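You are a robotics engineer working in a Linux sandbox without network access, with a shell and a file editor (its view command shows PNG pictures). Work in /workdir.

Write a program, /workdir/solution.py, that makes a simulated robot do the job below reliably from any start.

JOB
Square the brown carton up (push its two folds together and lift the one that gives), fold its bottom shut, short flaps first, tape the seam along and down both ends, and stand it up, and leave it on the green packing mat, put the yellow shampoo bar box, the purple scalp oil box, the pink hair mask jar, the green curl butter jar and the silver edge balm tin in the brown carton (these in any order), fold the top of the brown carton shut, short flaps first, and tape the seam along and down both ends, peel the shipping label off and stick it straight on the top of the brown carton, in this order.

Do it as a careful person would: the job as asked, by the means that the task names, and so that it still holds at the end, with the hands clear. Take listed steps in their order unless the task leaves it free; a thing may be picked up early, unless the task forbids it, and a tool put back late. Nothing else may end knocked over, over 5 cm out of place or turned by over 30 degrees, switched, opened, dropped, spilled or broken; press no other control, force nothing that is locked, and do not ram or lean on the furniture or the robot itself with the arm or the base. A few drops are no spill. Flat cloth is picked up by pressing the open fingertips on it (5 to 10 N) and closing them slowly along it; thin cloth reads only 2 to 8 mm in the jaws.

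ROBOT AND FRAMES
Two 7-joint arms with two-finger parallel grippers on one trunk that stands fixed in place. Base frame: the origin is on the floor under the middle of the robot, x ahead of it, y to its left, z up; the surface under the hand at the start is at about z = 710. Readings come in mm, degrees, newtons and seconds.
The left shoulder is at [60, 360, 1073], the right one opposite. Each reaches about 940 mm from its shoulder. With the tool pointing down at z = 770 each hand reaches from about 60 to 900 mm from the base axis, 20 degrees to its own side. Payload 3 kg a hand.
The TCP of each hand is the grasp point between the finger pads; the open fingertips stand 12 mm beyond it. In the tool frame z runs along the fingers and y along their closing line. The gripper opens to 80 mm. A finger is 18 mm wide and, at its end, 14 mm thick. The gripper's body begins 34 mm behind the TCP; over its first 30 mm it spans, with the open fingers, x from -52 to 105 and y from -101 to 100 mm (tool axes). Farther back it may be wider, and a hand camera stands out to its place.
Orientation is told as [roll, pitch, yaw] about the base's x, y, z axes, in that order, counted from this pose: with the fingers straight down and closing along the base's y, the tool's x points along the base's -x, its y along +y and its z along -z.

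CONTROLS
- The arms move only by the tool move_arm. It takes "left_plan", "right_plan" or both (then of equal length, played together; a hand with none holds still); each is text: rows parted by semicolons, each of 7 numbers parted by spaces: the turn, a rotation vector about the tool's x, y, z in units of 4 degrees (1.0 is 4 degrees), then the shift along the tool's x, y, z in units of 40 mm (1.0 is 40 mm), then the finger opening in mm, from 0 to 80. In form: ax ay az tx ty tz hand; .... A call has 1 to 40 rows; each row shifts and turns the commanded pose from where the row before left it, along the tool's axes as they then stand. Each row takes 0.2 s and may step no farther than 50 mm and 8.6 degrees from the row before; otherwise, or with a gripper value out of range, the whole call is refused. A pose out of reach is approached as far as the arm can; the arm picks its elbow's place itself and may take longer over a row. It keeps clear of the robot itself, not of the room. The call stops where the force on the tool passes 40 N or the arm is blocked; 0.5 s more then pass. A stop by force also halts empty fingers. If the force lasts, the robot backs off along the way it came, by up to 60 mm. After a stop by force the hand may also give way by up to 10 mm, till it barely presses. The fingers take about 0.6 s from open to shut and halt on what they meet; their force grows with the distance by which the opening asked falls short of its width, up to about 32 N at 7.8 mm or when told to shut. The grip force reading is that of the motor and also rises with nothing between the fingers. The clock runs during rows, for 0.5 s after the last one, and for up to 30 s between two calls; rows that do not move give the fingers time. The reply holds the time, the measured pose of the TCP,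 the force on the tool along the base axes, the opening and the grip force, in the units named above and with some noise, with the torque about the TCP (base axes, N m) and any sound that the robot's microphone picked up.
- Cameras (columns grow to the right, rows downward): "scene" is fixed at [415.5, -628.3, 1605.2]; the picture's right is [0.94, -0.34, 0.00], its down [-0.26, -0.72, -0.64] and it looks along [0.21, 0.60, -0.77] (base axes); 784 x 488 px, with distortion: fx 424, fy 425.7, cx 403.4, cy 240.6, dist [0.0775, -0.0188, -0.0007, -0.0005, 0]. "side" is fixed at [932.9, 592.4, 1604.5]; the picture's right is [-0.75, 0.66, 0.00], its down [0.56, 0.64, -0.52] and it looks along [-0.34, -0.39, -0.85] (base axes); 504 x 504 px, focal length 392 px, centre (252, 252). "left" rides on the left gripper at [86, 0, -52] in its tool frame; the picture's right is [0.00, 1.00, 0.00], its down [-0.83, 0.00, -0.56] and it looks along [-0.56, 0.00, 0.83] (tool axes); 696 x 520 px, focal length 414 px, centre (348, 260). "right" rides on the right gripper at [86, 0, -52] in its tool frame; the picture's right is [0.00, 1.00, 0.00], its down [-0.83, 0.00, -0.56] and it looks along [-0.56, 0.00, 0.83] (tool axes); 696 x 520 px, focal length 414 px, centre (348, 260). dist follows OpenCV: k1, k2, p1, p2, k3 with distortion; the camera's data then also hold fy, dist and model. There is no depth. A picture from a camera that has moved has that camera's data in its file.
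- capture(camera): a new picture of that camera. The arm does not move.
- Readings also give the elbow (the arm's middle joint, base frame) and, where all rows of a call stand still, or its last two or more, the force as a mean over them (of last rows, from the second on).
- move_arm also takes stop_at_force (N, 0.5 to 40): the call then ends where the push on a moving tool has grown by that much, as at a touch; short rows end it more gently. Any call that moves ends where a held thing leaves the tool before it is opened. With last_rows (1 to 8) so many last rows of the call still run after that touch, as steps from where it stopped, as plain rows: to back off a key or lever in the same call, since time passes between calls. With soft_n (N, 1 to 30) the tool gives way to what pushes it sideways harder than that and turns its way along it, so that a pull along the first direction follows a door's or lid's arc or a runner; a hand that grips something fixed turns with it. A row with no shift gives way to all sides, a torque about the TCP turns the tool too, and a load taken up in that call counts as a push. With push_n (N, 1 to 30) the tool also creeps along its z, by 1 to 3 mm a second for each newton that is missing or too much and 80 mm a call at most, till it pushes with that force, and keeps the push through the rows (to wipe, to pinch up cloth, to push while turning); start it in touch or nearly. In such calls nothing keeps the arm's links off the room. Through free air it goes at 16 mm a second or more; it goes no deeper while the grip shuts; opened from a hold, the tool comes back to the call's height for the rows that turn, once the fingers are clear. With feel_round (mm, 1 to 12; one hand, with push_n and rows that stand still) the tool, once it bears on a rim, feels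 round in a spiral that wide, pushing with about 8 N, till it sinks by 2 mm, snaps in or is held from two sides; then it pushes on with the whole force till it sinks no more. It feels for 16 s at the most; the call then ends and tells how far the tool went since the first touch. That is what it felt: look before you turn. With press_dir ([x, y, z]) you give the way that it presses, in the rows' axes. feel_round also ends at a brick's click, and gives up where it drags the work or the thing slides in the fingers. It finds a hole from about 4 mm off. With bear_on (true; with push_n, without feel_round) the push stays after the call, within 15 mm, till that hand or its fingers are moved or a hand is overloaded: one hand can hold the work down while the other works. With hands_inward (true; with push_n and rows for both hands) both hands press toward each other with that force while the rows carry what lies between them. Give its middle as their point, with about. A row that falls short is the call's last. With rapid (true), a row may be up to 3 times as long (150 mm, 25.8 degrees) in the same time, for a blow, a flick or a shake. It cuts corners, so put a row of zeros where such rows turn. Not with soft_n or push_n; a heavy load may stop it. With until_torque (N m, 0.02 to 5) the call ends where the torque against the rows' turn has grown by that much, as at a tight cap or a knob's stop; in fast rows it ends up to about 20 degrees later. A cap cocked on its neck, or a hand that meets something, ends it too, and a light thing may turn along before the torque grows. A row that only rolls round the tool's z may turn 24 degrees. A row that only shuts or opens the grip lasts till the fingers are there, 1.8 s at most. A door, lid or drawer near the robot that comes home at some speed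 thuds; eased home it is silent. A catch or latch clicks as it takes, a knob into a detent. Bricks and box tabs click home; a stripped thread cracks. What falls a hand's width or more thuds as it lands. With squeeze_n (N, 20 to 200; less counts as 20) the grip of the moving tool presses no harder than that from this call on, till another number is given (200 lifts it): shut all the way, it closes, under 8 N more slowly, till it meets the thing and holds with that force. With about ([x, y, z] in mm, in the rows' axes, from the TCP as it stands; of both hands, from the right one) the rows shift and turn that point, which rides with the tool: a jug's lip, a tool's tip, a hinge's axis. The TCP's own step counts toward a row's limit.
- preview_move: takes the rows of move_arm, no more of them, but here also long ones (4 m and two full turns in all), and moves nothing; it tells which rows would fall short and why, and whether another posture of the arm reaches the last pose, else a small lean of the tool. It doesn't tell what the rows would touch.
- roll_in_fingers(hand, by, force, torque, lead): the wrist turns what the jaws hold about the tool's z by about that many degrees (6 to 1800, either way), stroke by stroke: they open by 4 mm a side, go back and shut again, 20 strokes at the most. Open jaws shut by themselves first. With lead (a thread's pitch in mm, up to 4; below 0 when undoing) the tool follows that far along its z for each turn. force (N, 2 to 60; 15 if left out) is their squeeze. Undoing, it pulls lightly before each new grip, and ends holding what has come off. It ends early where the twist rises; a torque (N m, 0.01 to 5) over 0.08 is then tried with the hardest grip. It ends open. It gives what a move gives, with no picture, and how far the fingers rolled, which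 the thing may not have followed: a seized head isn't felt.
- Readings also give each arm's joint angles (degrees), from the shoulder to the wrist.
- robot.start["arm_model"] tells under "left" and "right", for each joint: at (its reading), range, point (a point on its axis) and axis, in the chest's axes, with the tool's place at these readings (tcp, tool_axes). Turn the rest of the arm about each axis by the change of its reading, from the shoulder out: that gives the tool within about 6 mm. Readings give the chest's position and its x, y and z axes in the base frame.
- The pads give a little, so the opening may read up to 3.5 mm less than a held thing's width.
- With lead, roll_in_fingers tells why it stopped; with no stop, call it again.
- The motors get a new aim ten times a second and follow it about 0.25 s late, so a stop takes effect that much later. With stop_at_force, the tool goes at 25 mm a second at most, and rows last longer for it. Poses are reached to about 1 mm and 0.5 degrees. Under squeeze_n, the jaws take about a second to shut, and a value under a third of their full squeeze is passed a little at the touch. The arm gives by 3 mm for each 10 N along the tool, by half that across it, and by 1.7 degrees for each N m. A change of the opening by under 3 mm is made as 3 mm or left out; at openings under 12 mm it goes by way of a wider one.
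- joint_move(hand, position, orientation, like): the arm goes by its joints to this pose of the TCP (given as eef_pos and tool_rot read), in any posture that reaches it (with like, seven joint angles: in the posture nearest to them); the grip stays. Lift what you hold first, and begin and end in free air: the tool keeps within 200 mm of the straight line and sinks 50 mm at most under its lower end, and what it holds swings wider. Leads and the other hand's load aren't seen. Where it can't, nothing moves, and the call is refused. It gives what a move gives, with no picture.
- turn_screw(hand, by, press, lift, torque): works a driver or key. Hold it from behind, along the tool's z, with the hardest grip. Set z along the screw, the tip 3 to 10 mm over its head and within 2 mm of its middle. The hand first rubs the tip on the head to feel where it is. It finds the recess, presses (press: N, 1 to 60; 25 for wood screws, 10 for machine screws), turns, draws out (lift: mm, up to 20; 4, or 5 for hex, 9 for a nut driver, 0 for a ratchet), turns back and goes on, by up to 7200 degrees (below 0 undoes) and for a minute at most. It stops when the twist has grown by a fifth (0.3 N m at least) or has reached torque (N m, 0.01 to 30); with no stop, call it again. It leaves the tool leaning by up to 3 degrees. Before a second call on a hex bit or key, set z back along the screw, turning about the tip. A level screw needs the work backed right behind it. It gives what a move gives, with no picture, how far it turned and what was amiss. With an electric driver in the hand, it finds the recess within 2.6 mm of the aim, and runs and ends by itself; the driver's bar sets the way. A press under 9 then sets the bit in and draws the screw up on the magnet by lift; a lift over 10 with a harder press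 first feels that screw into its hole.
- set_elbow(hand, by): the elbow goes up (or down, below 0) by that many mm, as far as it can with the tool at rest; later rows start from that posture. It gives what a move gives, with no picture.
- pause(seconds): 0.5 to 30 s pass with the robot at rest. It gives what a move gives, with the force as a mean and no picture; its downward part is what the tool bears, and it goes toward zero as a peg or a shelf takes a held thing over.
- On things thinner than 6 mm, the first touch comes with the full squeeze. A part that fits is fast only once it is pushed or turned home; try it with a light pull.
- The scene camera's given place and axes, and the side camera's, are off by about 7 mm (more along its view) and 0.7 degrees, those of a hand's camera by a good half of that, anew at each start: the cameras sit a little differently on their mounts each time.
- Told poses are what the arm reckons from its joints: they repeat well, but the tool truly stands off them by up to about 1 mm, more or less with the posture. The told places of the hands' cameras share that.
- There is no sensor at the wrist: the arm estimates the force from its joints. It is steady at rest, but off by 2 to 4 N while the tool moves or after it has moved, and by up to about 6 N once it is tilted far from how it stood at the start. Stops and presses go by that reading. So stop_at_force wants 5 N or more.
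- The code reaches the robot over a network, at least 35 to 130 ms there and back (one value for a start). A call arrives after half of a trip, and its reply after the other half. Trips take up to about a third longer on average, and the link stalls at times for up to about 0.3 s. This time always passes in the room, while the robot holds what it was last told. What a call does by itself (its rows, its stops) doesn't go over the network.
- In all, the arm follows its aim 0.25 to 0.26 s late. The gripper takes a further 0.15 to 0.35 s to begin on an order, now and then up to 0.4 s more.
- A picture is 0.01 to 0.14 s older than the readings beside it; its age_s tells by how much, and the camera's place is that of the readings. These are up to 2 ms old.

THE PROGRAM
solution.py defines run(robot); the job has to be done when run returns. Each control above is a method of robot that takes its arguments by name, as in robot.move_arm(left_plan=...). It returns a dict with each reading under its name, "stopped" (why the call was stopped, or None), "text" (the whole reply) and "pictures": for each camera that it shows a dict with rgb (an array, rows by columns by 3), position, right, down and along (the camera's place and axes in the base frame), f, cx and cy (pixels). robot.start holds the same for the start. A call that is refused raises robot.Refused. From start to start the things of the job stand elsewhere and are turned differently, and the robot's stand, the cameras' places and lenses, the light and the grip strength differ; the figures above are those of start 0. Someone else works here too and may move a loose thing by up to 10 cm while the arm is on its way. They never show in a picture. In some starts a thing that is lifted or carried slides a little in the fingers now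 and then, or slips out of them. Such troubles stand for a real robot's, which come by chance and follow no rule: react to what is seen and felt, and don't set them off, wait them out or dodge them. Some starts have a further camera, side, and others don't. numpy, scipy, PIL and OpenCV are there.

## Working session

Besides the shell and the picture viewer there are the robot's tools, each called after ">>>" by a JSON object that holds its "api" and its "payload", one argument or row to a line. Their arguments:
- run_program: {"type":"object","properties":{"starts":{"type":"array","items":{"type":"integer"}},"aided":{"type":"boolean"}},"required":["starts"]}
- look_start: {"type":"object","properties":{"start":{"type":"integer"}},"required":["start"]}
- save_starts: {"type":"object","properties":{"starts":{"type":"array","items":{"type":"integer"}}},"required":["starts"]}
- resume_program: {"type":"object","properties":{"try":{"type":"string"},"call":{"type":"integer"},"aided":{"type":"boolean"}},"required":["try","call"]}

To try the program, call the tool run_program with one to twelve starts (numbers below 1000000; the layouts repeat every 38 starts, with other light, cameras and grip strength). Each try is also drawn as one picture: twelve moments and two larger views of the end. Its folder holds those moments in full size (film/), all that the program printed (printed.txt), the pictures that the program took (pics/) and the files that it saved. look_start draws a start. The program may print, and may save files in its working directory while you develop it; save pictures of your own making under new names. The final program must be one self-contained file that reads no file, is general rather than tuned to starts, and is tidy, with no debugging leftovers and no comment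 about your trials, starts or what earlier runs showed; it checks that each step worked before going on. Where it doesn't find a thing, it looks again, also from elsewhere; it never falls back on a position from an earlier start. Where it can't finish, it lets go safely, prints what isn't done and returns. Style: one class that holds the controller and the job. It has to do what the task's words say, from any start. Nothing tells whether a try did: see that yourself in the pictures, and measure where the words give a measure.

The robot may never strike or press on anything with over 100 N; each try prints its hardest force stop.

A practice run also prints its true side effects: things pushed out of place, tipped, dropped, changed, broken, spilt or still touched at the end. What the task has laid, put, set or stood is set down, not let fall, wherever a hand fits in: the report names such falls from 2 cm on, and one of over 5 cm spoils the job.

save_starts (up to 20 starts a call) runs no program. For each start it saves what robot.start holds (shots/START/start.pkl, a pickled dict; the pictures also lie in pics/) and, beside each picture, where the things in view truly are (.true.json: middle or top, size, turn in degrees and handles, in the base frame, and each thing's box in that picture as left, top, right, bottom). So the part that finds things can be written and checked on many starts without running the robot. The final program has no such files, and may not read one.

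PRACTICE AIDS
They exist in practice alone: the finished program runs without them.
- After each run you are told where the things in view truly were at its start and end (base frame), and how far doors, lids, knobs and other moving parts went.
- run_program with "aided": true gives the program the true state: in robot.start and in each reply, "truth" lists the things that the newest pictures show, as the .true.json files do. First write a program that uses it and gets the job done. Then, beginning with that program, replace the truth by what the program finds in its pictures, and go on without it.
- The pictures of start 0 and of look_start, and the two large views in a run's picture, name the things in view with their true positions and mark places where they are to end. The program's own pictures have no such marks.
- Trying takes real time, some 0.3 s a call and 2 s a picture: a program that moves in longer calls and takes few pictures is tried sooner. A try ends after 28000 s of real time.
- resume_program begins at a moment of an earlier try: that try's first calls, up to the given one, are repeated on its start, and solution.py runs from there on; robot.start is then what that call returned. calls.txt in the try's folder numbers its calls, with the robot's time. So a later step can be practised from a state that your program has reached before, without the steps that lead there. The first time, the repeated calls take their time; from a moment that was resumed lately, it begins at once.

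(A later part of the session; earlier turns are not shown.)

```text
truly, parts that move: brown carton back wall turns from 90 (shut) to 0 (open) degrees: 178 at the start, 45 to 178 on the way, 92.5 at the end; brown carton right wall turns from 90 (shut) to 0 (open) degrees: 2 at the start, 2 to 135 on the way, 87.5 at the end; brown carton back top flap turns from 90 (shut) to 0 (open) degrees: 0 at the start, -33.9 to 90.3 on the way, 90.1 at the end; brown carton right top flap turns from 90 (shut) to 0 (open) degrees: -0 at the start, -138.7 to 104.3 on the way, 89.9 at the end; brown carton back bottom flap turns from 90 (shut) to 0 (open) degrees: 0 at the start, -2.4 to 90.4 on the way, 90 at the end; brown carton right bottom flap turns from 90 (shut) to 0 (open) degrees: -0 at the start, -0 to 149.3 on the way, 89.7 at the end; brown carton left bottom flap turns from 90 (shut) to 0 (open) degrees: 0 at the start, 0 to 157 on the way, 89.7 at the end; brown carton front bottom flap turns from 90 (shut) to 0 (open) degrees: 0 at the start, -1.3 to 90.4 on the way, 90 at the end
Interrupted, as the hand missed the purple box.
The carton is packed, taped and labelled.

start 268: the program ran to its end; ended at 891 s after 456 calls; force stops 0; side effects: none; picture: runs/102_start268/film.png
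truly, at the start (base frame, mm): brown carton middle [637.0, 166.0, 714.0], turned -97.0 degrees; green packing mat top [610.0, 105.0, 712.0], turned -90.0 degrees; yellow shampoo bar box middle [767.0, 472.0, 725.0], turned 104.0 degrees; brown carton inside top [593.0, 172.0, 790.0], turned -97.0 degrees; purple scalp oil box middle [629.0, 429.0, 727.0], turned -55.0 degrees; pink hair mask jar middle [377.0, 135.0, 731.0], turned -26.0 degrees; green curl butter jar middle [537.0, 554.0, 731.0], turned 9.0 degrees; silver edge balm tin middle [344.0, 316.0, 724.0], turned -122.0 degrees; shipping label middle [611.0, -358.0, 785.0], turned -96.0 degrees; brown carton right bottom flap middle [530.0, -1.0, 716.0], turned to -0.0 degrees (shut 90.0, open 0.0); brown carton back wall middle [618.0, 17.0, 723.0], turned to 178.0 degrees (shut 90.0, open 0.0); brown carton back bottom flap middle [530.0, 29.0, 723.0], turned to 0.0 degrees (shut 90.0, open 0.0); red tape gun middle [555.0, -191.0, 739.0], turned -3.0 degrees; brown carton back top flap middle [706.0, 6.0, 723.0], turned to 0.0 degrees (shut 90.0, open 0.0); brown carton left bottom flap middle [557.0, 207.0, 720.0], turned to 0.0 degrees (shut 90.0, open 0.0); brown carton front bottom flap middle [549.0, 178.0, 714.0], turned to 0.0 degrees (shut 90.0, open 0.0)
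truly, at the end (base frame, mm): brown carton middle [612.0, -50.0, 764.0], turned 180.0 degrees; green packing mat top [610.0, 105.0, 712.0], turned -90.0 degrees; yellow shampoo bar box middle [542.0, 35.0, 734.0], turned -89.0 degrees; purple scalp oil box middle [617.0, 34.0, 774.0], turned 86.0 degrees; pink hair mask jar middle [613.0, 38.0, 736.0], turned 63.0 degrees; green curl butter jar middle [547.0, 36.0, 770.0], turned 99.0 degrees; silver edge balm tin middle [672.0, 36.0, 733.0], turned -32.0 degrees; shipping label middle [611.0, -5.0, 817.0], turned -91.0 degrees; brown carton back top flap middle [608.0, 66.0, 815.0], turned to 90.1 degrees (shut 90.0, open 0.0); red tape gun middle [558.0, -191.0, 739.0], turned -3.0 degrees; brown carton front top flap middle [612.0, -12.0, 815.0], turned to 90.3 degrees (shut 90.0, open 0.0); brown carton back wall middle [608.0, 104.0, 764.0], turned to 91.7 degrees (shut 90.0, open 0.0); brown carton right top flap middle [541.0, 28.0, 811.0], turned to 89.9 degrees (shut 90.0, open 0.0); label feeder middle [637.0, -360.0, 747.0], turned -96.0 degrees; brown carton left top flap middle [679.0, 26.0, 811.0], turned to 89.9 degrees (shut 90.0, open 0.0); brown carton right wall middle [503.0, 27.0, 764.0], turned to 88.3 degrees (shut 90.0, open 0.0)
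truly, parts that move: brown carton right bottom flap turns from 90 (shut) to 0 (open) degrees: -0 at the start, -0 to 154 on the way, 89.8 at the end; brown carton back wall turns from 90 (shut) to 0 (open) degrees: 178 at the start, 45 to 178 on the way, 91.7 at the end; brown carton back bottom flap turns from 90 (shut) to 0 (open) degrees: 0 at the start, -2.4 to 90.4 on the way, 90 at the end; brown carton back top flap turns from 90 (shut) to 0 (open) degrees: 0 at the start, -34.2 to 90.3 on the way, 90.1 at the end; brown carton left bottom flap turns from 90 (shut) to 0 (open) degrees: 0 at the start, 0 to 149.4 on the way, 89.7 at the end; brown carton front bottom flap turns from 90 (shut) to 0 (open) degrees: 0 at the start, -1.2 to 90.4 on the way, 90 at the end; brown carton left wall turns from 90 (shut) to 0 (open) degrees: 2 at the start, 2 to 135 on the way, 88.3 at the end; brown carton right wall turns from 90 (shut) to 0 (open) degrees: 2 at the start, 2 to 135 on the way, 88.3 at the end
The carton is packed, taped and labelled.

start 245: the program ran to its end; ended at 924 s after 493 calls; force stops 0; side effects: none; picture: runs/102_start245/film.png
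truly, at the start (base frame, mm): brown carton middle [602.0, -33.0, 714.0], turned -149.0 degrees; green packing mat top [610.0, 5.0, 712.0], turned -90.0 degrees; yellow shampoo bar box middle [841.0, 340.0, 725.0], turned -122.0 degrees; brown carton inside top [580.0, 6.0, 790.0], turned -149.0 degrees; purple scalp oil box middle [710.0, 398.0, 727.0], turned -52.0 degrees; pink hair mask jar middle [496.0, 442.0, 731.0], turned -103.0 degrees; green curl butter jar middle [463.0, 328.0, 731.0], turned 9.0 degrees; silver edge balm tin middle [609.0, 305.0, 724.0], turned -101.0 degrees; shipping label middle [501.0, -436.0, 785.0], turned -104.0 degrees; red tape gun middle [586.0, -289.0, 739.0], turned 1.0 degrees; brown carton front top flap middle [648.0, -109.0, 714.0], turned to 0.0 degrees (shut 90.0, open 0.0); brown carton left top flap middle [672.0, -90.0, 720.0], turned to 0.0 degrees (shut 90.0, open 0.0); brown carton back top flap middle [519.0, -186.0, 723.0], turned to 0.0 degrees (shut 90.0, open 0.0); brown carton right top flap middle [491.0, -198.0, 716.0], turned to -0.0 degrees (shut 90.0, open 0.0); brown carton left wall middle [628.0, -17.0, 720.0], turned to 2.0 degrees (shut 90.0, open 0.0); brown carton back wall middle [474.0, -110.0, 723.0], turned to 178.0 degrees (shut 90.0, open 0.0)
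truly, at the end (base frame, mm): brown carton middle [606.0, -134.0, 764.0], turned 180.0 degrees; green packing mat top [610.0, 5.0, 712.0], turned -90.0 degrees; yellow shampoo bar box middle [540.0, -49.0, 734.0], turned 91.0 degrees; brown carton inside top [607.0, -57.0, 720.0], turned 180.0 degrees; purple scalp oil box middle [612.0, -50.0, 774.0], turned 90.0 degrees; pink hair mask jar middle [611.0, -50.0, 736.0], turned -13.0 degrees; green curl butter jar middle [546.0, -48.0, 770.0], turned 100.0 degrees; silver edge balm tin middle [669.0, -48.0, 733.0], turned -11.0 degrees; shipping label middle [611.0, -87.0, 817.0], turned -89.0 degrees; brown carton front top flap middle [606.0, -96.0, 815.0], turned to 90.2 degrees (shut 90.0, open 0.0); brown carton back top flap middle [605.0, -18.0, 815.0], turned to 90.1 degrees (shut 90.0, open 0.0); red tape gun middle [605.0, -313.0, 739.0], turned -10.0 degrees; brown carton back wall middle [605.0, 20.0, 764.0], turned to 90.6 degrees (shut 90.0, open 0.0); brown carton right top flap middle [537.0, -57.0, 811.0], turned to 89.9 degrees (shut 90.0, open 0.0); label feeder middle [527.0, -442.0, 747.0], turned -104.0 degrees; brown carton left top flap middle [675.0, -57.0, 811.0], turned to 89.9 degrees (shut 90.0, open 0.0)
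truly, parts that move: brown carton front top flap turns from 90 (shut) to 0 (open) degrees: 0 at the start, -34.8 to 91 on the way, 90.2 at the end; brown carton left top flap turns from 90 (shut) to 0 (open) degrees: 0 at the start, -142.9 to 131.8 on the way, 89.9 at the end; brown carton back top flap turns from 90 (shut) to 0 (open) degrees: 0 at the start, -34.3 to 90.3 on the way, 90.1 at the end; brown carton right top flap turns from 90 (shut) to 0 (open) degrees: -0 at the start, -143.1 to 104.4 on the way, 89.9 at the end; brown carton left wall turns from 90 (shut) to 0 (open) degrees: 2 at the start, 2 to 135 on the way, 89.4 at the end; brown carton back wall turns from 90 (shut) to 0 (open) degrees: 178 at the start, 45 to 178 on the way, 90.6 at the end; brown carton right wall turns from 90 (shut) to 0 (open) degrees: 2 at the start, 2 to 135 on the way, 89.4 at the end; brown carton left bottom flap turns from 90 (shut) to 0 (open) degrees: 0 at the start, 0 to 148.4 on the way, 89.7 at the end
Interrupted, as a hand did not get where it was sent (out of reach).
The carton is packed, taped and labelled.

start 250: the program ran to its end; ended at 1023 s after 554 calls; force stops 0; side effects: none; picture: runs/102_start250/film.png
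truly, at the start (base frame, mm): brown carton middle [641.0, 58.0, 714.0], turned -90.0 degrees; green packing mat top [610.0, 5.0, 712.0], turned -90.0 degrees; yellow shampoo bar box middle [849.0, 314.0, 725.0], turned -22.0 degrees; brown carton inside top [597.0, 59.0, 790.0], turned -90.0 degrees; purple scalp oil box middle [734.0, 372.0, 727.0], turned -137.0 degrees; pink hair mask jar middle [342.0, 191.0, 731.0], turned -144.0 degrees; green curl butter jar middle [493.0, 421.0, 731.0], turned 4.0 degrees; silver edge balm tin middle [655.0, 256.0, 724.0], turned -68.0 degrees; shipping label middle [545.0, -449.0, 785.0], turned -74.0 degrees; brown carton back bottom flap middle [551.0, -91.0, 723.0], turned to 0.0 degrees (shut 90.0, open 0.0); brown carton right bottom flap middle [555.0, -121.0, 716.0], turned to -0.0 degrees (shut 90.0, open 0.0); brown carton back wall middle [640.0, -91.0, 723.0], turned to 178.0 degrees (shut 90.0, open 0.0); brown carton right wall middle [640.0, -122.0, 716.0], turned to 2.0 degrees (shut 90.0, open 0.0); red tape gun middle [606.0, -277.0, 739.0], turned 1.0 degrees; brown carton back top flap middle [729.0, -92.0, 723.0], turned to 0.0 degrees (shut 90.0, open 0.0); brown carton right top flap middle [725.0, -122.0, 716.0], turned to -0.0 degrees (shut 90.0, open 0.0)
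truly, at the end (base frame, mm): brown carton middle [612.0, -136.0, 764.0], turned -180.0 degrees; green packing mat top [610.0, 5.0, 712.0], turned -90.0 degrees; yellow shampoo bar box middle [538.0, -61.0, 734.0], turned 93.0 degrees; brown carton inside top [612.0, -60.0, 720.0], turned -180.0 degrees; purple scalp oil box middle [614.0, -51.0, 774.0], turned -89.0 degrees; pink hair mask jar middle [610.0, -50.0, 736.0], turned -53.0 degrees; green curl butter jar middle [546.0, -54.0, 770.0], turned 97.0 degrees; silver edge balm tin middle [672.0, -52.0, 733.0], turned -31.0 degrees; shipping label middle [545.0, -449.0, 785.0], turned -74.0 degrees; brown carton front top flap middle [612.0, -98.0, 815.0], turned to 90.3 degrees (shut 90.0, open 0.0); brown carton back top flap middle [605.0, -21.0, 815.0], turned to 90.3 degrees (shut 90.0, open 0.0); red tape gun middle [615.0, -288.0, 739.0], turned 2.0 degrees; brown carton back wall middle [605.0, 17.0, 764.0], turned to 92.5 degrees (shut 90.0, open 0.0); label feeder middle [570.0, -442.0, 747.0], turned -74.0 degrees; brown carton right top flap middle [540.0, -58.0, 811.0], turned to 90.0 degrees (shut 90.0, open 0.0); brown carton left top flap middle [677.0, -61.0, 811.0], turned to 90.0 degrees (shut 90.0, open 0.0)
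truly, parts that move: brown carton back bottom flap turns from 90 (shut) to 0 (open) degrees: 0 at the start, -2.2 to 90.3 on the way, 90 at the end; brown carton right bottom flap turns from 90 (shut) to 0 (open) degrees: -0 at the start, -0 to 153.8 on the way, 89.7 at the end; brown carton back wall turns from 90 (shut) to 0 (open) degrees: 178 at the start, 45 to 178 on the way, 92.5 at the end; brown carton right wall turns from 90 (shut) to 0 (open) degrees: 2 at the start, 2 to 135 on the way, 87.5 at the end; brown carton back top flap turns from 90 (shut) to 0 (open) degrees: 0 at the start, -33.4 to 90.3 on the way, 90.3 at the end; brown carton right top flap turns from 90 (shut) to 0 (open) degrees: -0 at the start, -141.5 to 104.8 on the way, 90 at the end; brown carton left bottom flap turns from 90 (shut) to 0 (open) degrees: 0 at the start, 0 to 153.8 on the way, 89.7 at the end; brown carton front bottom flap turns from 90 (shut) to 0 (open) degrees: 0 at the start, -1.2 to 90.3 on the way, 90 at the end
Interrupted, as a hand did not get where it was sent (stopped in row 4 (right hand): the held thing left the tool; the commanded pose is now the measured one).
Interrupted, as a hand did not get where it was sent (out of reach).
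Interrupted, as a hand did not get where it was sent (out of reach).
Interrupted, as a hand did not get where it was sent (out of reach).
Stopped, as a hand did not get where it was sent (out of reach). Not done: tape the top, stick the label on, leave the carton on the mat.

start 261: the program ran to its end; ended at 849 s after 437 calls; force stops 0; side effects: none; picture: runs/102_start261/film.png
truly, at the start (base frame, mm): brown carton middle [477.0, 106.0, 714.0], turned -6.0 degrees; green packing mat top [610.0, 55.0, 712.0], turned -90.0 degrees; yellow shampoo bar box middle [570.0, 358.0, 725.0], turned -139.0 degrees; brown carton inside top [473.0, 62.0, 790.0], turned -6.0 degrees; purple scalp oil box middle [697.0, 382.0, 727.0], turned -116.0 degrees; pink hair mask jar middle [443.0, 322.0, 731.0], turned -14.0 degrees; green curl butter jar middle [605.0, 497.0, 731.0], turned 114.0 degrees; silver edge balm tin middle [510.0, 449.0, 724.0], turned 84.0 degrees; shipping label middle [491.0, -393.0, 785.0], turned -111.0 degrees; brown carton back bottom flap middle [618.0, 3.0, 723.0], turned to 0.0 degrees (shut 90.0, open 0.0); brown carton right bottom flap middle [648.0, 4.0, 716.0], turned to -0.0 degrees (shut 90.0, open 0.0); brown carton front bottom flap middle [468.0, 18.0, 714.0], turned to 0.0 degrees (shut 90.0, open 0.0); brown carton left bottom flap middle [439.0, 25.0, 720.0], turned to 0.0 degrees (shut 90.0, open 0.0); brown carton back wall middle [626.0, 92.0, 723.0], turned to 178.0 degrees (shut 90.0, open 0.0); red tape gun middle [686.0, -238.0, 739.0], turned -1.0 degrees; brown carton left wall middle [447.0, 109.0, 720.0], turned to 2.0 degrees (shut 90.0, open 0.0)
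truly, at the end (base frame, mm): brown carton middle [616.0, -100.0, 764.0], turned -179.0 degrees; green packing mat top [610.0, 55.0, 712.0], turned -90.0 degrees; yellow shampoo bar box middle [546.0, -16.0, 734.0], turned -88.0 degrees; brown carton inside top [615.0, -23.0, 720.0], turned -179.0 degrees; purple scalp oil box middle [617.0, -15.0, 774.0], turned -89.0 degrees; pink hair mask jar middle [616.0, -14.0, 736.0], turned 79.0 degrees; green curl butter jar middle [550.0, -17.0, 770.0], turned -154.0 degrees; silver edge balm tin middle [673.0, -13.0, 733.0], turned 175.0 degrees; shipping label middle [615.0, -55.0, 817.0], turned -89.0 degrees; brown carton back top flap middle [608.0, 15.0, 815.0], turned to 90.1 degrees (shut 90.0, open 0.0); brown carton front top flap middle [616.0, -62.0, 815.0], turned to 90.3 degrees (shut 90.0, open 0.0); brown carton back wall middle [607.0, 53.0, 764.0], turned to 92.6 degrees (shut 90.0, open 0.0); red tape gun middle [687.0, -234.0, 739.0], turned 0.0 degrees; brown carton right top flap middle [543.0, -23.0, 811.0], turned to 90.0 degrees (shut 90.0, open 0.0); label feeder middle [515.0, -403.0, 747.0], turned -111.0 degrees; brown carton left top flap middle [680.0, -24.0, 811.0], turned to 90.0 degrees (shut 90.0, open 0.0)
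truly, parts that move: brown carton back bottom flap turns from 90 (shut) to 0 (open) degrees: 0 at the start, -2.4 to 90.4 on the way, 90 at the end; brown carton right bottom flap turns from 90 (shut) to 0 (open) degrees: -0 at the start, -0.1 to 157.6 on the way, 89.7 at the end; brown carton front bottom flap turns from 90 (shut) to 0 (open) degrees: 0 at the start, -1.3 to 90.3 on the way, 90 at the end; brown carton left bottom flap turns from 90 (shut) to 0 (open) degrees: 0 at the start, 0 to 150.3 on the way, 89.7 at the end; brown carton back wall turns from 90 (shut) to 0 (open) degrees: 178 at the start, 45 to 178 on the way, 92.6 at the end; brown carton left wall turns from 90 (shut) to 0 (open) degrees: 2 at the start, 2 to 135 on the way, 87.4 at the end; brown carton left top flap turns from 90 (shut) to 0 (open) degrees: 0 at the start, -141.9 to 130.2 on the way, 90 at the end; brown carton front top flap turns from 90 (shut) to 0 (open) degrees: 0 at the start, -34.3 to 90.7 on the way, 90.3 at the end
The carton is packed, taped and labelled.

start 236: the program ran to its end; ended at 1126 s after 569 calls; force stops 0; side effects: none; picture: runs/102_start236/film.png
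truly, at the start (base frame, mm): brown carton middle [483.0, 209.0, 714.0], turned -114.0 degrees; green packing mat top [610.0, 155.0, 712.0], turned -90.0 degrees; yellow shampoo bar box middle [403.0, 434.0, 725.0], turned 169.0 degrees; brown carton inside top [441.0, 227.0, 790.0], turned -114.0 degrees; purple scalp oil box middle [720.0, 446.0, 727.0], turned 123.0 degrees; pink hair mask jar middle [584.0, 609.0, 731.0], turned 128.0 degrees; green curl butter jar middle [457.0, 580.0, 731.0], turned 13.0 degrees; silver edge balm tin middle [773.0, 224.0, 725.0], turned -97.0 degrees; shipping label middle [507.0, -291.0, 785.0], turned -91.0 degrees; red tape gun middle [631.0, -138.0, 739.0], turned 2.0 degrees; brown carton back top flap middle [505.0, 36.0, 723.0], turned to 0.0 degrees (shut 90.0, open 0.0); brown carton back wall middle [423.0, 71.0, 722.0], turned to 178.0 degrees (shut 90.0, open 0.0); brown carton front top flap middle [565.0, 173.0, 715.0], turned to 0.0 degrees (shut 90.0, open 0.0); brown carton left bottom flap middle [417.0, 270.0, 720.0], turned to 0.0 degrees (shut 90.0, open 0.0); brown carton left top flap middle [573.0, 202.0, 722.0], turned to 0.0 degrees (shut 90.0, open 0.0); brown carton left wall middle [495.0, 236.0, 721.0], turned to 2.0 degrees (shut 90.0, open 0.0)
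truly, at the end (base frame, mm): brown carton middle [616.0, 4.0, 764.0], turned -180.0 degrees; green packing mat top [610.0, 155.0, 712.0], turned -90.0 degrees; yellow shampoo bar box middle [546.0, 87.0, 734.0], turned -89.0 degrees; brown carton inside top [616.0, 80.0, 720.0], turned -180.0 degrees; purple scalp oil box middle [622.0, 88.0, 774.0], turned -91.0 degrees; pink hair mask jar middle [617.0, 86.0, 736.0], turned -141.0 degrees; green curl butter jar middle [551.0, 87.0, 770.0], turned 106.0 degrees; silver edge balm tin middle [679.0, 91.0, 733.0], turned -80.0 degrees; shipping label middle [507.0, -291.0, 785.0], turned -91.0 degrees; brown carton front top flap middle [616.0, 42.0, 815.0], turned to 90.3 degrees (shut 90.0, open 0.0); brown carton back top flap middle [609.0, 119.0, 815.0], turned to 90.3 degrees (shut 90.0, open 0.0); red tape gun middle [630.0, -149.0, 739.0], turned 3.0 degrees; brown carton back wall middle [609.0, 157.0, 764.0], turned to 92.6 degrees (shut 90.0, open 0.0); label feeder middle [533.0, -292.0, 747.0], turned -91.0 degrees; brown carton right top flap middle [544.0, 82.0, 811.0], turned to 90.0 degrees (shut 90.0, open 0.0); brown carton left top flap middle [681.0, 79.0, 811.0], turned to 90.0 degrees (shut 90.0, open 0.0)
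truly, parts that move: brown carton back top flap turns from 90 (shut) to 0 (open) degrees: 0 at the start, -34.1 to 90.3 on the way, 90.3 at the end; brown carton back wall turns from 90 (shut) to 0 (open) degrees: 178 at the start, 45 to 178 on the way, 92.6 at the end; brown carton front top flap turns from 90 (shut) to 0 (open) degrees: 0 at the start, -34.2 to 90.7 on the way, 90.3 at the end; brown carton left bottom flap turns from 90 (shut) to 0 (open) degrees: 0 at the start, 0 to 151.1 on the way, 89.7 at the end; brown carton left top flap turns from 90 (shut) to 0 (open) degrees: 0 at the start, -143.3 to 127.6 on the way, 90 at the end; brown carton left wall turns from 90 (shut) to 0 (open) degrees: 2 at the start, 2 to 135 on the way, 87.4 at the end; brown carton front bottom flap turns from 90 (shut) to 0 (open) degrees: 0.1 at the start, -1.3 to 90.3 on the way, 90 at the end; brown carton back bottom flap turns from 90 (shut) to 0 (open) degrees: 0 at the start, -0.9 to 90.3 on the way, 90 at the end
Interrupted, as the hand missed the silver tin.
Interrupted, as the hand missed the green jar.
Interrupted, as a hand did not get where it was sent (out of reach).
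Interrupted, as a hand did not get where it was sent (out of reach).
Interrupted, as a hand did not get where it was sent (out of reach).
Stopped, as a hand did not get where it was sent (out of reach). Not done: tape the top, stick the label on, leave the carton on the mat.

start 237: the program ran to its end; ended at 906 s after 461 calls; force stops 0; side effects: none; picture: runs/102_start237/film.png
truly, at the start (base frame, mm): brown carton middle [685.0, 154.0, 714.0], turned -89.0 degrees; green packing mat top [660.0, 105.0, 712.0], turned -90.0 degrees; yellow shampoo bar box middle [664.0, 420.0, 725.0], turned 1.0 degrees; brown carton inside top [640.0, 153.0, 790.0], turned -89.0 degrees; purple scalp oil box middle [673.0, 570.0, 727.0], turned -162.0 degrees; pink hair mask jar middle [572.0, 389.0, 731.0], turned -102.0 degrees; green curl butter jar middle [380.0, 273.0, 731.0], turned 79.0 degrees; silver edge balm tin middle [894.0, 503.0, 724.0], turned 83.0 degrees; shipping label middle [618.0, -364.0, 785.0], turned -90.0 degrees; brown carton back bottom flap middle [598.0, 3.0, 723.0], turned to 0.0 degrees (shut 90.0, open 0.0); brown carton back wall middle [687.0, 4.0, 723.0], turned to 178.0 degrees (shut 90.0, open 0.0); brown carton front bottom flap middle [596.0, 153.0, 714.0], turned to 0.0 degrees (shut 90.0, open 0.0); brown carton left bottom flap middle [600.0, 183.0, 720.0], turned to 0.0 degrees (shut 90.0, open 0.0); brown carton back top flap middle [776.0, 5.0, 723.0], turned to 0.0 degrees (shut 90.0, open 0.0); label feeder middle [644.0, -364.0, 747.0], turned -90.0 degrees; brown carton left wall middle [684.0, 184.0, 720.0], turned to 2.0 degrees (shut 90.0, open 0.0)
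truly, at the end (base frame, mm): brown carton middle [629.0, -51.0, 764.0], turned 179.0 degrees; green packing mat top [660.0, 105.0, 712.0], turned -90.0 degrees; yellow shampoo bar box middle [564.0, 36.0, 734.0], turned 88.0 degrees; brown carton inside top [631.0, 26.0, 720.0], turned 179.0 degrees; purple scalp oil box middle [634.0, 34.0, 774.0], turned -91.0 degrees; pink hair mask jar middle [632.0, 34.0, 736.0], turned -10.0 degrees; green curl butter jar middle [568.0, 35.0, 770.0], turned 169.0 degrees; silver edge balm tin middle [693.0, 36.0, 733.0], turned -35.0 degrees; shipping label middle [636.0, -7.0, 817.0], turned -91.0 degrees; brown carton back top flap middle [626.0, 65.0, 815.0], turned to 90.1 degrees (shut 90.0, open 0.0); brown carton front top flap middle [630.0, -13.0, 815.0], turned to 90.3 degrees (shut 90.0, open 0.0); brown carton back wall middle [626.0, 103.0, 764.0], turned to 92.6 degrees (shut 90.0, open 0.0); brown carton right top flap middle [559.0, 29.0, 811.0], turned to 89.9 degrees (shut 90.0, open 0.0); label feeder middle [644.0, -364.0, 747.0], turned -90.0 degrees; brown carton left top flap middle [697.0, 23.0, 811.0], turned to 89.9 degrees (shut 90.0, open 0.0); red tape gun middle [780.0, -199.0, 739.0], turned -2.0 degrees
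truly, parts that move: brown carton back bottom flap turns from 90 (shut) to 0 (open) degrees: 0 at the start, -2.3 to 90.3 on the way, 90 at the end; brown carton back wall turns from 90 (shut) to 0 (open) degrees: 178 at the start, 45 to 178 on the way, 92.6 at the end; brown carton front bottom flap turns from 90 (shut) to 0 (open) degrees: 0 at the start, -1.2 to 90.3 on the way, 90 at the end; brown carton left bottom flap turns from 90 (shut) to 0 (open) degrees: 0 at the start, 0 to 151.2 on the way, 89.7 at the end; brown carton back top flap turns from 90 (shut) to 0 (open) degrees: 0 at the start, -34.1 to 90.3 on the way, 90.1 at the end; brown carton left wall turns from 90 (shut) to 0 (open) degrees: 2 at the start, 2 to 135 on the way, 87.4 at the end; brown carton right bottom flap turns from 90 (shut) to 0 (open) degrees: -0 at the start, -0 to 151.6 on the way, 89.7 at the end; brown carton right wall turns from 90 (shut) to 0 (open) degrees: 2 at the start, 2 to 135 on the way, 87.4 at the end
Interrupted, as a hand did not get where it was sent (stopped in row 10 (right hand): the held thing left the tool; the commanded pose is now the measured one).
The carton is packed, taped and labelled.

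start 238: the program ran to its end; ended at 976 s after 490 calls; force stops 0; side effects: none; picture: runs/102_start238/film.png
truly, at the start (base frame, mm): brown carton middle [598.0, 20.0, 714.0], turned -108.0 degrees; green packing mat top [610.0, 5.0, 712.0], turned -90.0 degrees; yellow shampoo bar box middle [642.0, 393.0, 725.0], turned 82.0 degrees; brown carton inside top [555.0, 34.0, 790.0], turned -108.0 degrees; purple scalp oil box middle [686.0, 288.0, 727.0], turned -22.0 degrees; pink hair mask jar middle [575.0, 299.0, 731.0], turned 145.0 degrees; green curl butter jar middle [411.0, 170.0, 731.0], turned 136.0 degrees; silver edge balm tin middle [395.0, 77.0, 724.0], turned 117.0 degrees; shipping label middle [662.0, -464.0, 785.0], turned -92.0 degrees; brown carton back wall middle [551.0, -122.0, 723.0], turned to 178.0 degrees (shut 90.0, open 0.0); brown carton back top flap middle [635.0, -150.0, 723.0], turned to 0.0 degrees (shut 90.0, open 0.0); brown carton back bottom flap middle [466.0, -95.0, 723.0], turned to 0.0 degrees (shut 90.0, open 0.0); red tape gun middle [729.0, -300.0, 739.0], turned -7.0 degrees; brown carton front top flap middle [682.0, -8.0, 714.0], turned to 0.0 degrees (shut 90.0, open 0.0); brown carton front bottom flap middle [513.0, 48.0, 714.0], turned to 0.0 degrees (shut 90.0, open 0.0); brown carton left wall middle [607.0, 49.0, 720.0], turned to 2.0 degrees (shut 90.0, open 0.0)
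truly, at the end (base frame, mm): brown carton middle [614.0, -133.0, 764.0], turned 180.0 degrees; green packing mat top [610.0, 5.0, 712.0], turned -90.0 degrees; yellow shampoo bar box middle [545.0, -46.0, 734.0], turned 91.0 degrees; brown carton inside top [614.0, -56.0, 720.0], turned 180.0 degrees; purple scalp oil box middle [618.0, -50.0, 774.0], turned 90.0 degrees; pink hair mask jar middle [616.0, -48.0, 736.0], turned -121.0 degrees; green curl butter jar middle [551.0, -48.0, 770.0], turned -134.0 degrees; silver edge balm tin middle [675.0, -45.0, 733.0], turned 136.0 degrees; shipping label middle [602.0, -89.0, 817.0], turned -90.0 degrees; brown carton front top flap middle [614.0, -95.0, 815.0], turned to 90.3 degrees (shut 90.0, open 0.0); brown carton back top flap middle [608.0, -18.0, 815.0], turned to 90.1 degrees (shut 90.0, open 0.0); brown carton back wall middle [608.0, 20.0, 764.0], turned to 92.6 degrees (shut 90.0, open 0.0); brown carton right top flap middle [542.0, -55.0, 811.0], turned to 90.0 degrees (shut 90.0, open 0.0); brown carton left top flap middle [680.0, -58.0, 811.0], turned to 90.0 degrees (shut 90.0, open 0.0); red tape gun middle [733.0, -307.0, 739.0], turned -7.0 degrees; label feeder middle [688.0, -465.0, 747.0], turned -92.0 degrees
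truly, parts that move: brown carton back wall turns from 90 (shut) to 0 (open) degrees: 178 at the start, 45 to 178 on the way, 92.6 at the end; brown carton back top flap turns from 90 (shut) to 0 (open) degrees: 0 at the start, -34.6 to 90.3 on the way, 90.1 at the end; brown carton back bottom flap turns from 90 (shut) to 0 (open) degrees: 0 at the start, -1.5 to 90.3 on the way, 90 at the end; brown carton front top flap turns from 90 (shut) to 0 (open) degrees: 0 at the start, -34.4 to 90.7 on the way, 90.3 at the end; brown carton front bottom flap turns from 90 (shut) to 0 (open) degrees: 0 at the start, -1.2 to 90.3 on the way, 90 at the end; brown carton left wall turns from 90 (shut) to 0 (open) degrees: 2 at the start, 2 to 135 on the way, 87.4 at the end; brown carton left bottom flap turns from 90 (shut) to 0 (open) degrees: 0 at the start, 0 to 152.3 on the way, 89.7 at the end; brown carton left top flap turns from 90 (shut) to 0 (open) degrees: 0 at the start, -141.8 to 131.9 on the way, 90 at the end
Interrupted, as a hand did not get where it was sent (stopped in row 13 (left hand): the held thing left the tool; the commanded pose is now the measured one).
Interrupted, as the hand missed the purple box.
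The carton is packed, taped and labelled.

start 239: the program ran to its end; ended at 879 s after 458 calls; force stops 0; side effects: none; picture: runs/102_start239/film.png
truly, at the start (base frame, mm): brown carton middle [722.0, 176.0, 714.0], turned -116.0 degrees; green packing mat top [710.0, 155.0, 712.0], turned -90.0 degrees; yellow shampoo bar box middle [658.0, 536.0, 725.0], turned 37.0 degrees; brown carton inside top [682.0, 196.0, 790.0], turned -116.0 degrees; purple scalp oil box middle [824.0, 467.0, 727.0], turned -113.0 degrees; pink hair mask jar middle [517.0, 130.0, 731.0], turned -83.0 degrees; green curl butter jar middle [460.0, 267.0, 731.0], turned -23.0 degrees; silver edge balm tin middle [713.0, 447.0, 724.0], turned 171.0 degrees; shipping label middle [640.0, -317.0, 785.0], turned -88.0 degrees; brown carton right wall middle [642.0, 14.0, 716.0], turned to 2.0 degrees (shut 90.0, open 0.0); brown carton back wall middle [655.0, 41.0, 723.0], turned to 178.0 degrees (shut 90.0, open 0.0); brown carton right bottom flap middle [566.0, 52.0, 716.0], turned to -0.0 degrees (shut 90.0, open 0.0); brown carton back bottom flap middle [576.0, 81.0, 723.0], turned to 0.0 degrees (shut 90.0, open 0.0); brown carton right top flap middle [718.0, -23.0, 716.0], turned to -0.0 degrees (shut 90.0, open 0.0); brown carton back top flap middle [735.0, 2.0, 723.0], turned to 0.0 degrees (shut 90.0, open 0.0); brown carton left bottom flap middle [659.0, 241.0, 720.0], turned to 0.0 degrees (shut 90.0, open 0.0)
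truly, at the end (base frame, mm): brown carton middle [689.0, -4.0, 764.0], turned 177.0 degrees; green packing mat top [710.0, 155.0, 712.0], turned -90.0 degrees; yellow shampoo bar box middle [623.0, 83.0, 734.0], turned 88.0 degrees; brown carton inside top [692.0, 73.0, 720.0], turned 177.0 degrees; purple scalp oil box middle [698.0, 81.0, 774.0], turned 86.0 degrees; pink hair mask jar middle [694.0, 80.0, 736.0], turned 169.0 degrees; green curl butter jar middle [629.0, 83.0, 770.0], turned 64.0 degrees; silver edge balm tin middle [751.0, 76.0, 733.0], turned -102.0 degrees; shipping label middle [689.0, 44.0, 817.0], turned -94.0 degrees; brown carton front top flap middle [690.0, 34.0, 815.0], turned to 90.2 degrees (shut 90.0, open 0.0); brown carton back top flap middle [687.0, 112.0, 815.0], turned to 90.1 degrees (shut 90.0, open 0.0); brown carton back wall middle [689.0, 150.0, 764.0], turned to 92.6 degrees (shut 90.0, open 0.0); brown carton right top flap middle [620.0, 78.0, 811.0], turned to 89.9 degrees (shut 90.0, open 0.0); label feeder middle [666.0, -316.0, 747.0], turned -88.0 degrees; red tape gun middle [779.0, -174.0, 739.0], turned -7.0 degrees; brown carton left top flap middle [757.0, 69.0, 811.0], turned to 89.9 degrees (shut 90.0, open 0.0)
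truly, parts that move: brown carton right wall turns from 90 (shut) to 0 (open) degrees: 2 at the start, 2 to 135 on the way, 87.4 at the end; brown carton back wall turns from 90 (shut) to 0 (open) degrees: 178 at the start, 45 to 178 on the way, 92.6 at the end; brown carton right bottom flap turns from 90 (shut) to 0 (open) degrees: -0 at the start, -0 to 153.3 on the way, 89.7 at the end; brown carton back bottom flap turns from 90 (shut) to 0 (open) degrees: 0 at the start, -2 to 90.3 on the way, 90 at the end; brown carton right top flap turns from 90 (shut) to 0 (open) degrees: -0 at the start, -141.2 to 104.3 on the way, 89.9 at the end; brown carton back top flap turns from 90 (shut) to 0 (open) degrees: 0 at the start, -34.5 to 90.3 on the way, 90.1 at the end; brown carton left bottom flap turns from 90 (shut) to 0 (open) degrees: 0 at the start, 0 to 151.1 on the way, 89.7 at the end; brown carton front bottom flap turns from 90 (shut) to 0 (open) degrees: 0 at the start, -1.2 to 90.3 on the way, 90 at the end
The carton is packed, taped and labelled.

start 240: the program ran to its end; ended at 858 s after 438 calls; force stops 0; side effects: none; picture: runs/102_start240/film.png
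truly, at the start (base frame, mm): brown carton middle [556.0, 10.0, 714.0], turned -149.0 degrees; green packing mat top [610.0, 5.0, 712.0], turned -90.0 degrees; yellow shampoo bar box middle [598.0, 275.0, 725.0], turned 0.0 degrees; brown carton inside top [533.0, 48.0, 790.0], turned -149.0 degrees; purple scalp oil box middle [824.0, 301.0, 727.0], turned -111.0 degrees; pink hair mask jar middle [724.0, 407.0, 731.0], turned 0.0 degrees; green curl butter jar middle [489.0, 456.0, 731.0], turned 120.0 degrees; silver edge balm tin middle [341.0, 174.0, 724.0], turned -152.0 degrees; shipping label middle [594.0, -446.0, 785.0], turned -98.0 degrees; brown carton left top flap middle [625.0, -47.0, 720.0], turned to 0.0 degrees (shut 90.0, open 0.0); brown carton front top flap middle [601.0, -66.0, 714.0], turned to 0.0 degrees (shut 90.0, open 0.0); brown carton back top flap middle [473.0, -143.0, 723.0], turned to 0.0 degrees (shut 90.0, open 0.0); brown carton left wall middle [581.0, 26.0, 720.0], turned to 2.0 degrees (shut 90.0, open 0.0); brown carton back wall middle [427.0, -67.0, 723.0], turned to 178.0 degrees (shut 90.0, open 0.0); brown carton right top flap middle [445.0, -155.0, 716.0], turned to -0.0 degrees (shut 90.0, open 0.0); red tape gun middle [581.0, -289.0, 739.0], turned -4.0 degrees
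truly, at the end (base frame, mm): brown carton middle [614.0, -134.0, 764.0], turned 180.0 degrees; green packing mat top [610.0, 5.0, 712.0], turned -90.0 degrees; yellow shampoo bar box middle [545.0, -49.0, 734.0], turned 89.0 degrees; brown carton inside top [615.0, -58.0, 720.0], turned 180.0 degrees; purple scalp oil box middle [621.0, -51.0, 774.0], turned -93.0 degrees; pink hair mask jar middle [617.0, -47.0, 736.0], turned 90.0 degrees; green curl butter jar middle [549.0, -49.0, 770.0], turned -151.0 degrees; silver edge balm tin middle [675.0, -50.0, 733.0], turned -62.0 degrees; shipping label middle [617.0, -89.0, 817.0], turned -89.0 degrees; brown carton back top flap middle [609.0, -19.0, 815.0], turned to 90.1 degrees (shut 90.0, open 0.0); brown carton front top flap middle [615.0, -96.0, 815.0], turned to 90.2 degrees (shut 90.0, open 0.0); red tape gun middle [582.0, -285.0, 739.0], turned -3.0 degrees; brown carton back wall middle [609.0, 19.0, 764.0], turned to 92.6 degrees (shut 90.0, open 0.0); brown carton right top flap middle [543.0, -56.0, 811.0], turned to 89.9 degrees (shut 90.0, open 0.0); label feeder middle [620.0, -450.0, 747.0], turned -98.0 degrees; brown carton left top flap middle [680.0, -60.0, 811.0], turned to 89.9 degrees (shut 90.0, open 0.0)
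truly, parts that move: brown carton left top flap turns from 90 (shut) to 0 (open) degrees: 0 at the start, -141.4 to 129 on the way, 89.9 at the end; brown carton front top flap turns from 90 (shut) to 0 (open) degrees: 0 at the start, -34.5 to 90.7 on the way, 90.2 at the end; brown carton back top flap turns from 90 (shut) to 0 (open) degrees: 0 at the start, -33.9 to 90.3 on the way, 90.1 at the end; brown carton left wall turns from 90 (shut) to 0 (open) degrees: 2 at the start, 2 to 135 on the way, 87.4 at the end; brown carton back wall turns from 90 (shut) to 0 (open) degrees: 178 at the start, 45 to 178 on the way, 92.6 at the end; brown carton right top flap turns from 90 (shut) to 0 (open) degrees: -0 at the start, -141.8 to 104.7 on the way, 89.9 at the end; brown carton left bottom flap turns from 90 (shut) to 0 (open) degrees: 0 at the start, 0 to 153.5 on the way, 89.7 at the end; brown carton front bottom flap turns from 90 (shut) to 0 (open) degrees: 0 at the start, -1.3 to 90.3 on the way, 90 at the end
The carton is packed, taped and labelled.
```

```bash
cd /workdir && ls runs/102_start272 && for s in 272 250 236 245; do echo == $s; grep -n -i "reach" runs/102_start$s/calls.txt | cut -c1-260 | head -8; done; tail -5 runs/102_start272/calls.txt | cut -c1-300; grep -n "def gun_way" -A32 solution.py
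```

```text
calls.txt
film
film.png
pics
printed.txt
solution.py
== 272
== 250
== 236
== 245
533 999.4 s move_arm
534 1002.5 s move_arm
535 1004.1 s pause
536 1005.0 s move_arm
537 1006.0 s move_arm
1303:    def gun_way(self, *grips):
1304-        """From where it is through these grasps: the gun turns about its roller, and rises only to clear what is in its way."""
1305-        def lowest(T):
1306-            balls = np.vstack([balls_at(T @ inv(GUN_GRIP), GUN_BALLS), hand_balls(T, 22)])
1307-            least = max(TABLE + 30 - (balls[:, 2] - balls[:, 3]).min(), 0)
1308-            lifts = least + np.arange(0, 250, 5)
1309-            return next((z for z in lifts if all(clearance(balls + [0, 0, z, 0], *box) > 8 for box in boxes)), 250)
1310-
1311-        height = CREASE[self.shape[0]] + (BOARD if self.shape[2] == 90 else 50)
1312-        boxes = [(self.carton, [LONG + BOARD, WIDE + BOARD, height]), (self.label @ shift(*FEEDER_MIDDLE, -40), [75, 62, 40])]
1313-        at = inv(GUN_GRIP) @ shift(*GUN_ROLLER)
1314-        keys = [self.aim['right'], *grips]
1315-        way = [blend(a @ at, b @ at, t) @ inv(at) for a, b in zip(keys, keys[1:]) for t in np.linspace(0, 1, 9)[1:]]
1316-        return [raised(T, z) for T, z in zip(way, ndimage.maximum_filter1d([lowest(T) for T in way], 3))]
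1317-
1318-    def gun_grip(self, place, share=1.0):
1319-        """The grasp on the handle, tilted left as far as the hand needs to stay over the label feeder, or a share of that."""
1320-        def tilted(tilt):
1321-            return place @ GUN_HANDLE @ rx(-tilt) @ inv(GUN_HANDLE) @ GUN_GRIP @ ry(1)
1322-
1323-        for tilt in range(0, 21, 2):
1324-            body = apply(inv(self.label) @ tilted(tilt), cuboid(range(-30, 21, 5), range(-101, 0, 5), [-34]))
1325-            failed = any(apart(tilted(tilt), T) < 12 and angle_between(tilted(tilt), T) < 5 for T in self.missed)
1326-            if not failed and not np.any((np.abs(body[:, :2] - FEEDER_MIDDLE) < 68).all(1) & (body[:, 2] < 2)):
1327-                break
1328-        return tilted(tilt * share)
1329-
1330-    def take_gun(self):
1331-        """The place that it is first taken from is its home, to which it goes back even if it slips from the hand."""
1332-        def grab():
1333-            self.see_gun()
1334-            grip = self.gun_grip(self.gun)
1335-            home = self.gun if self.gun_home is None else self.gun_home
```

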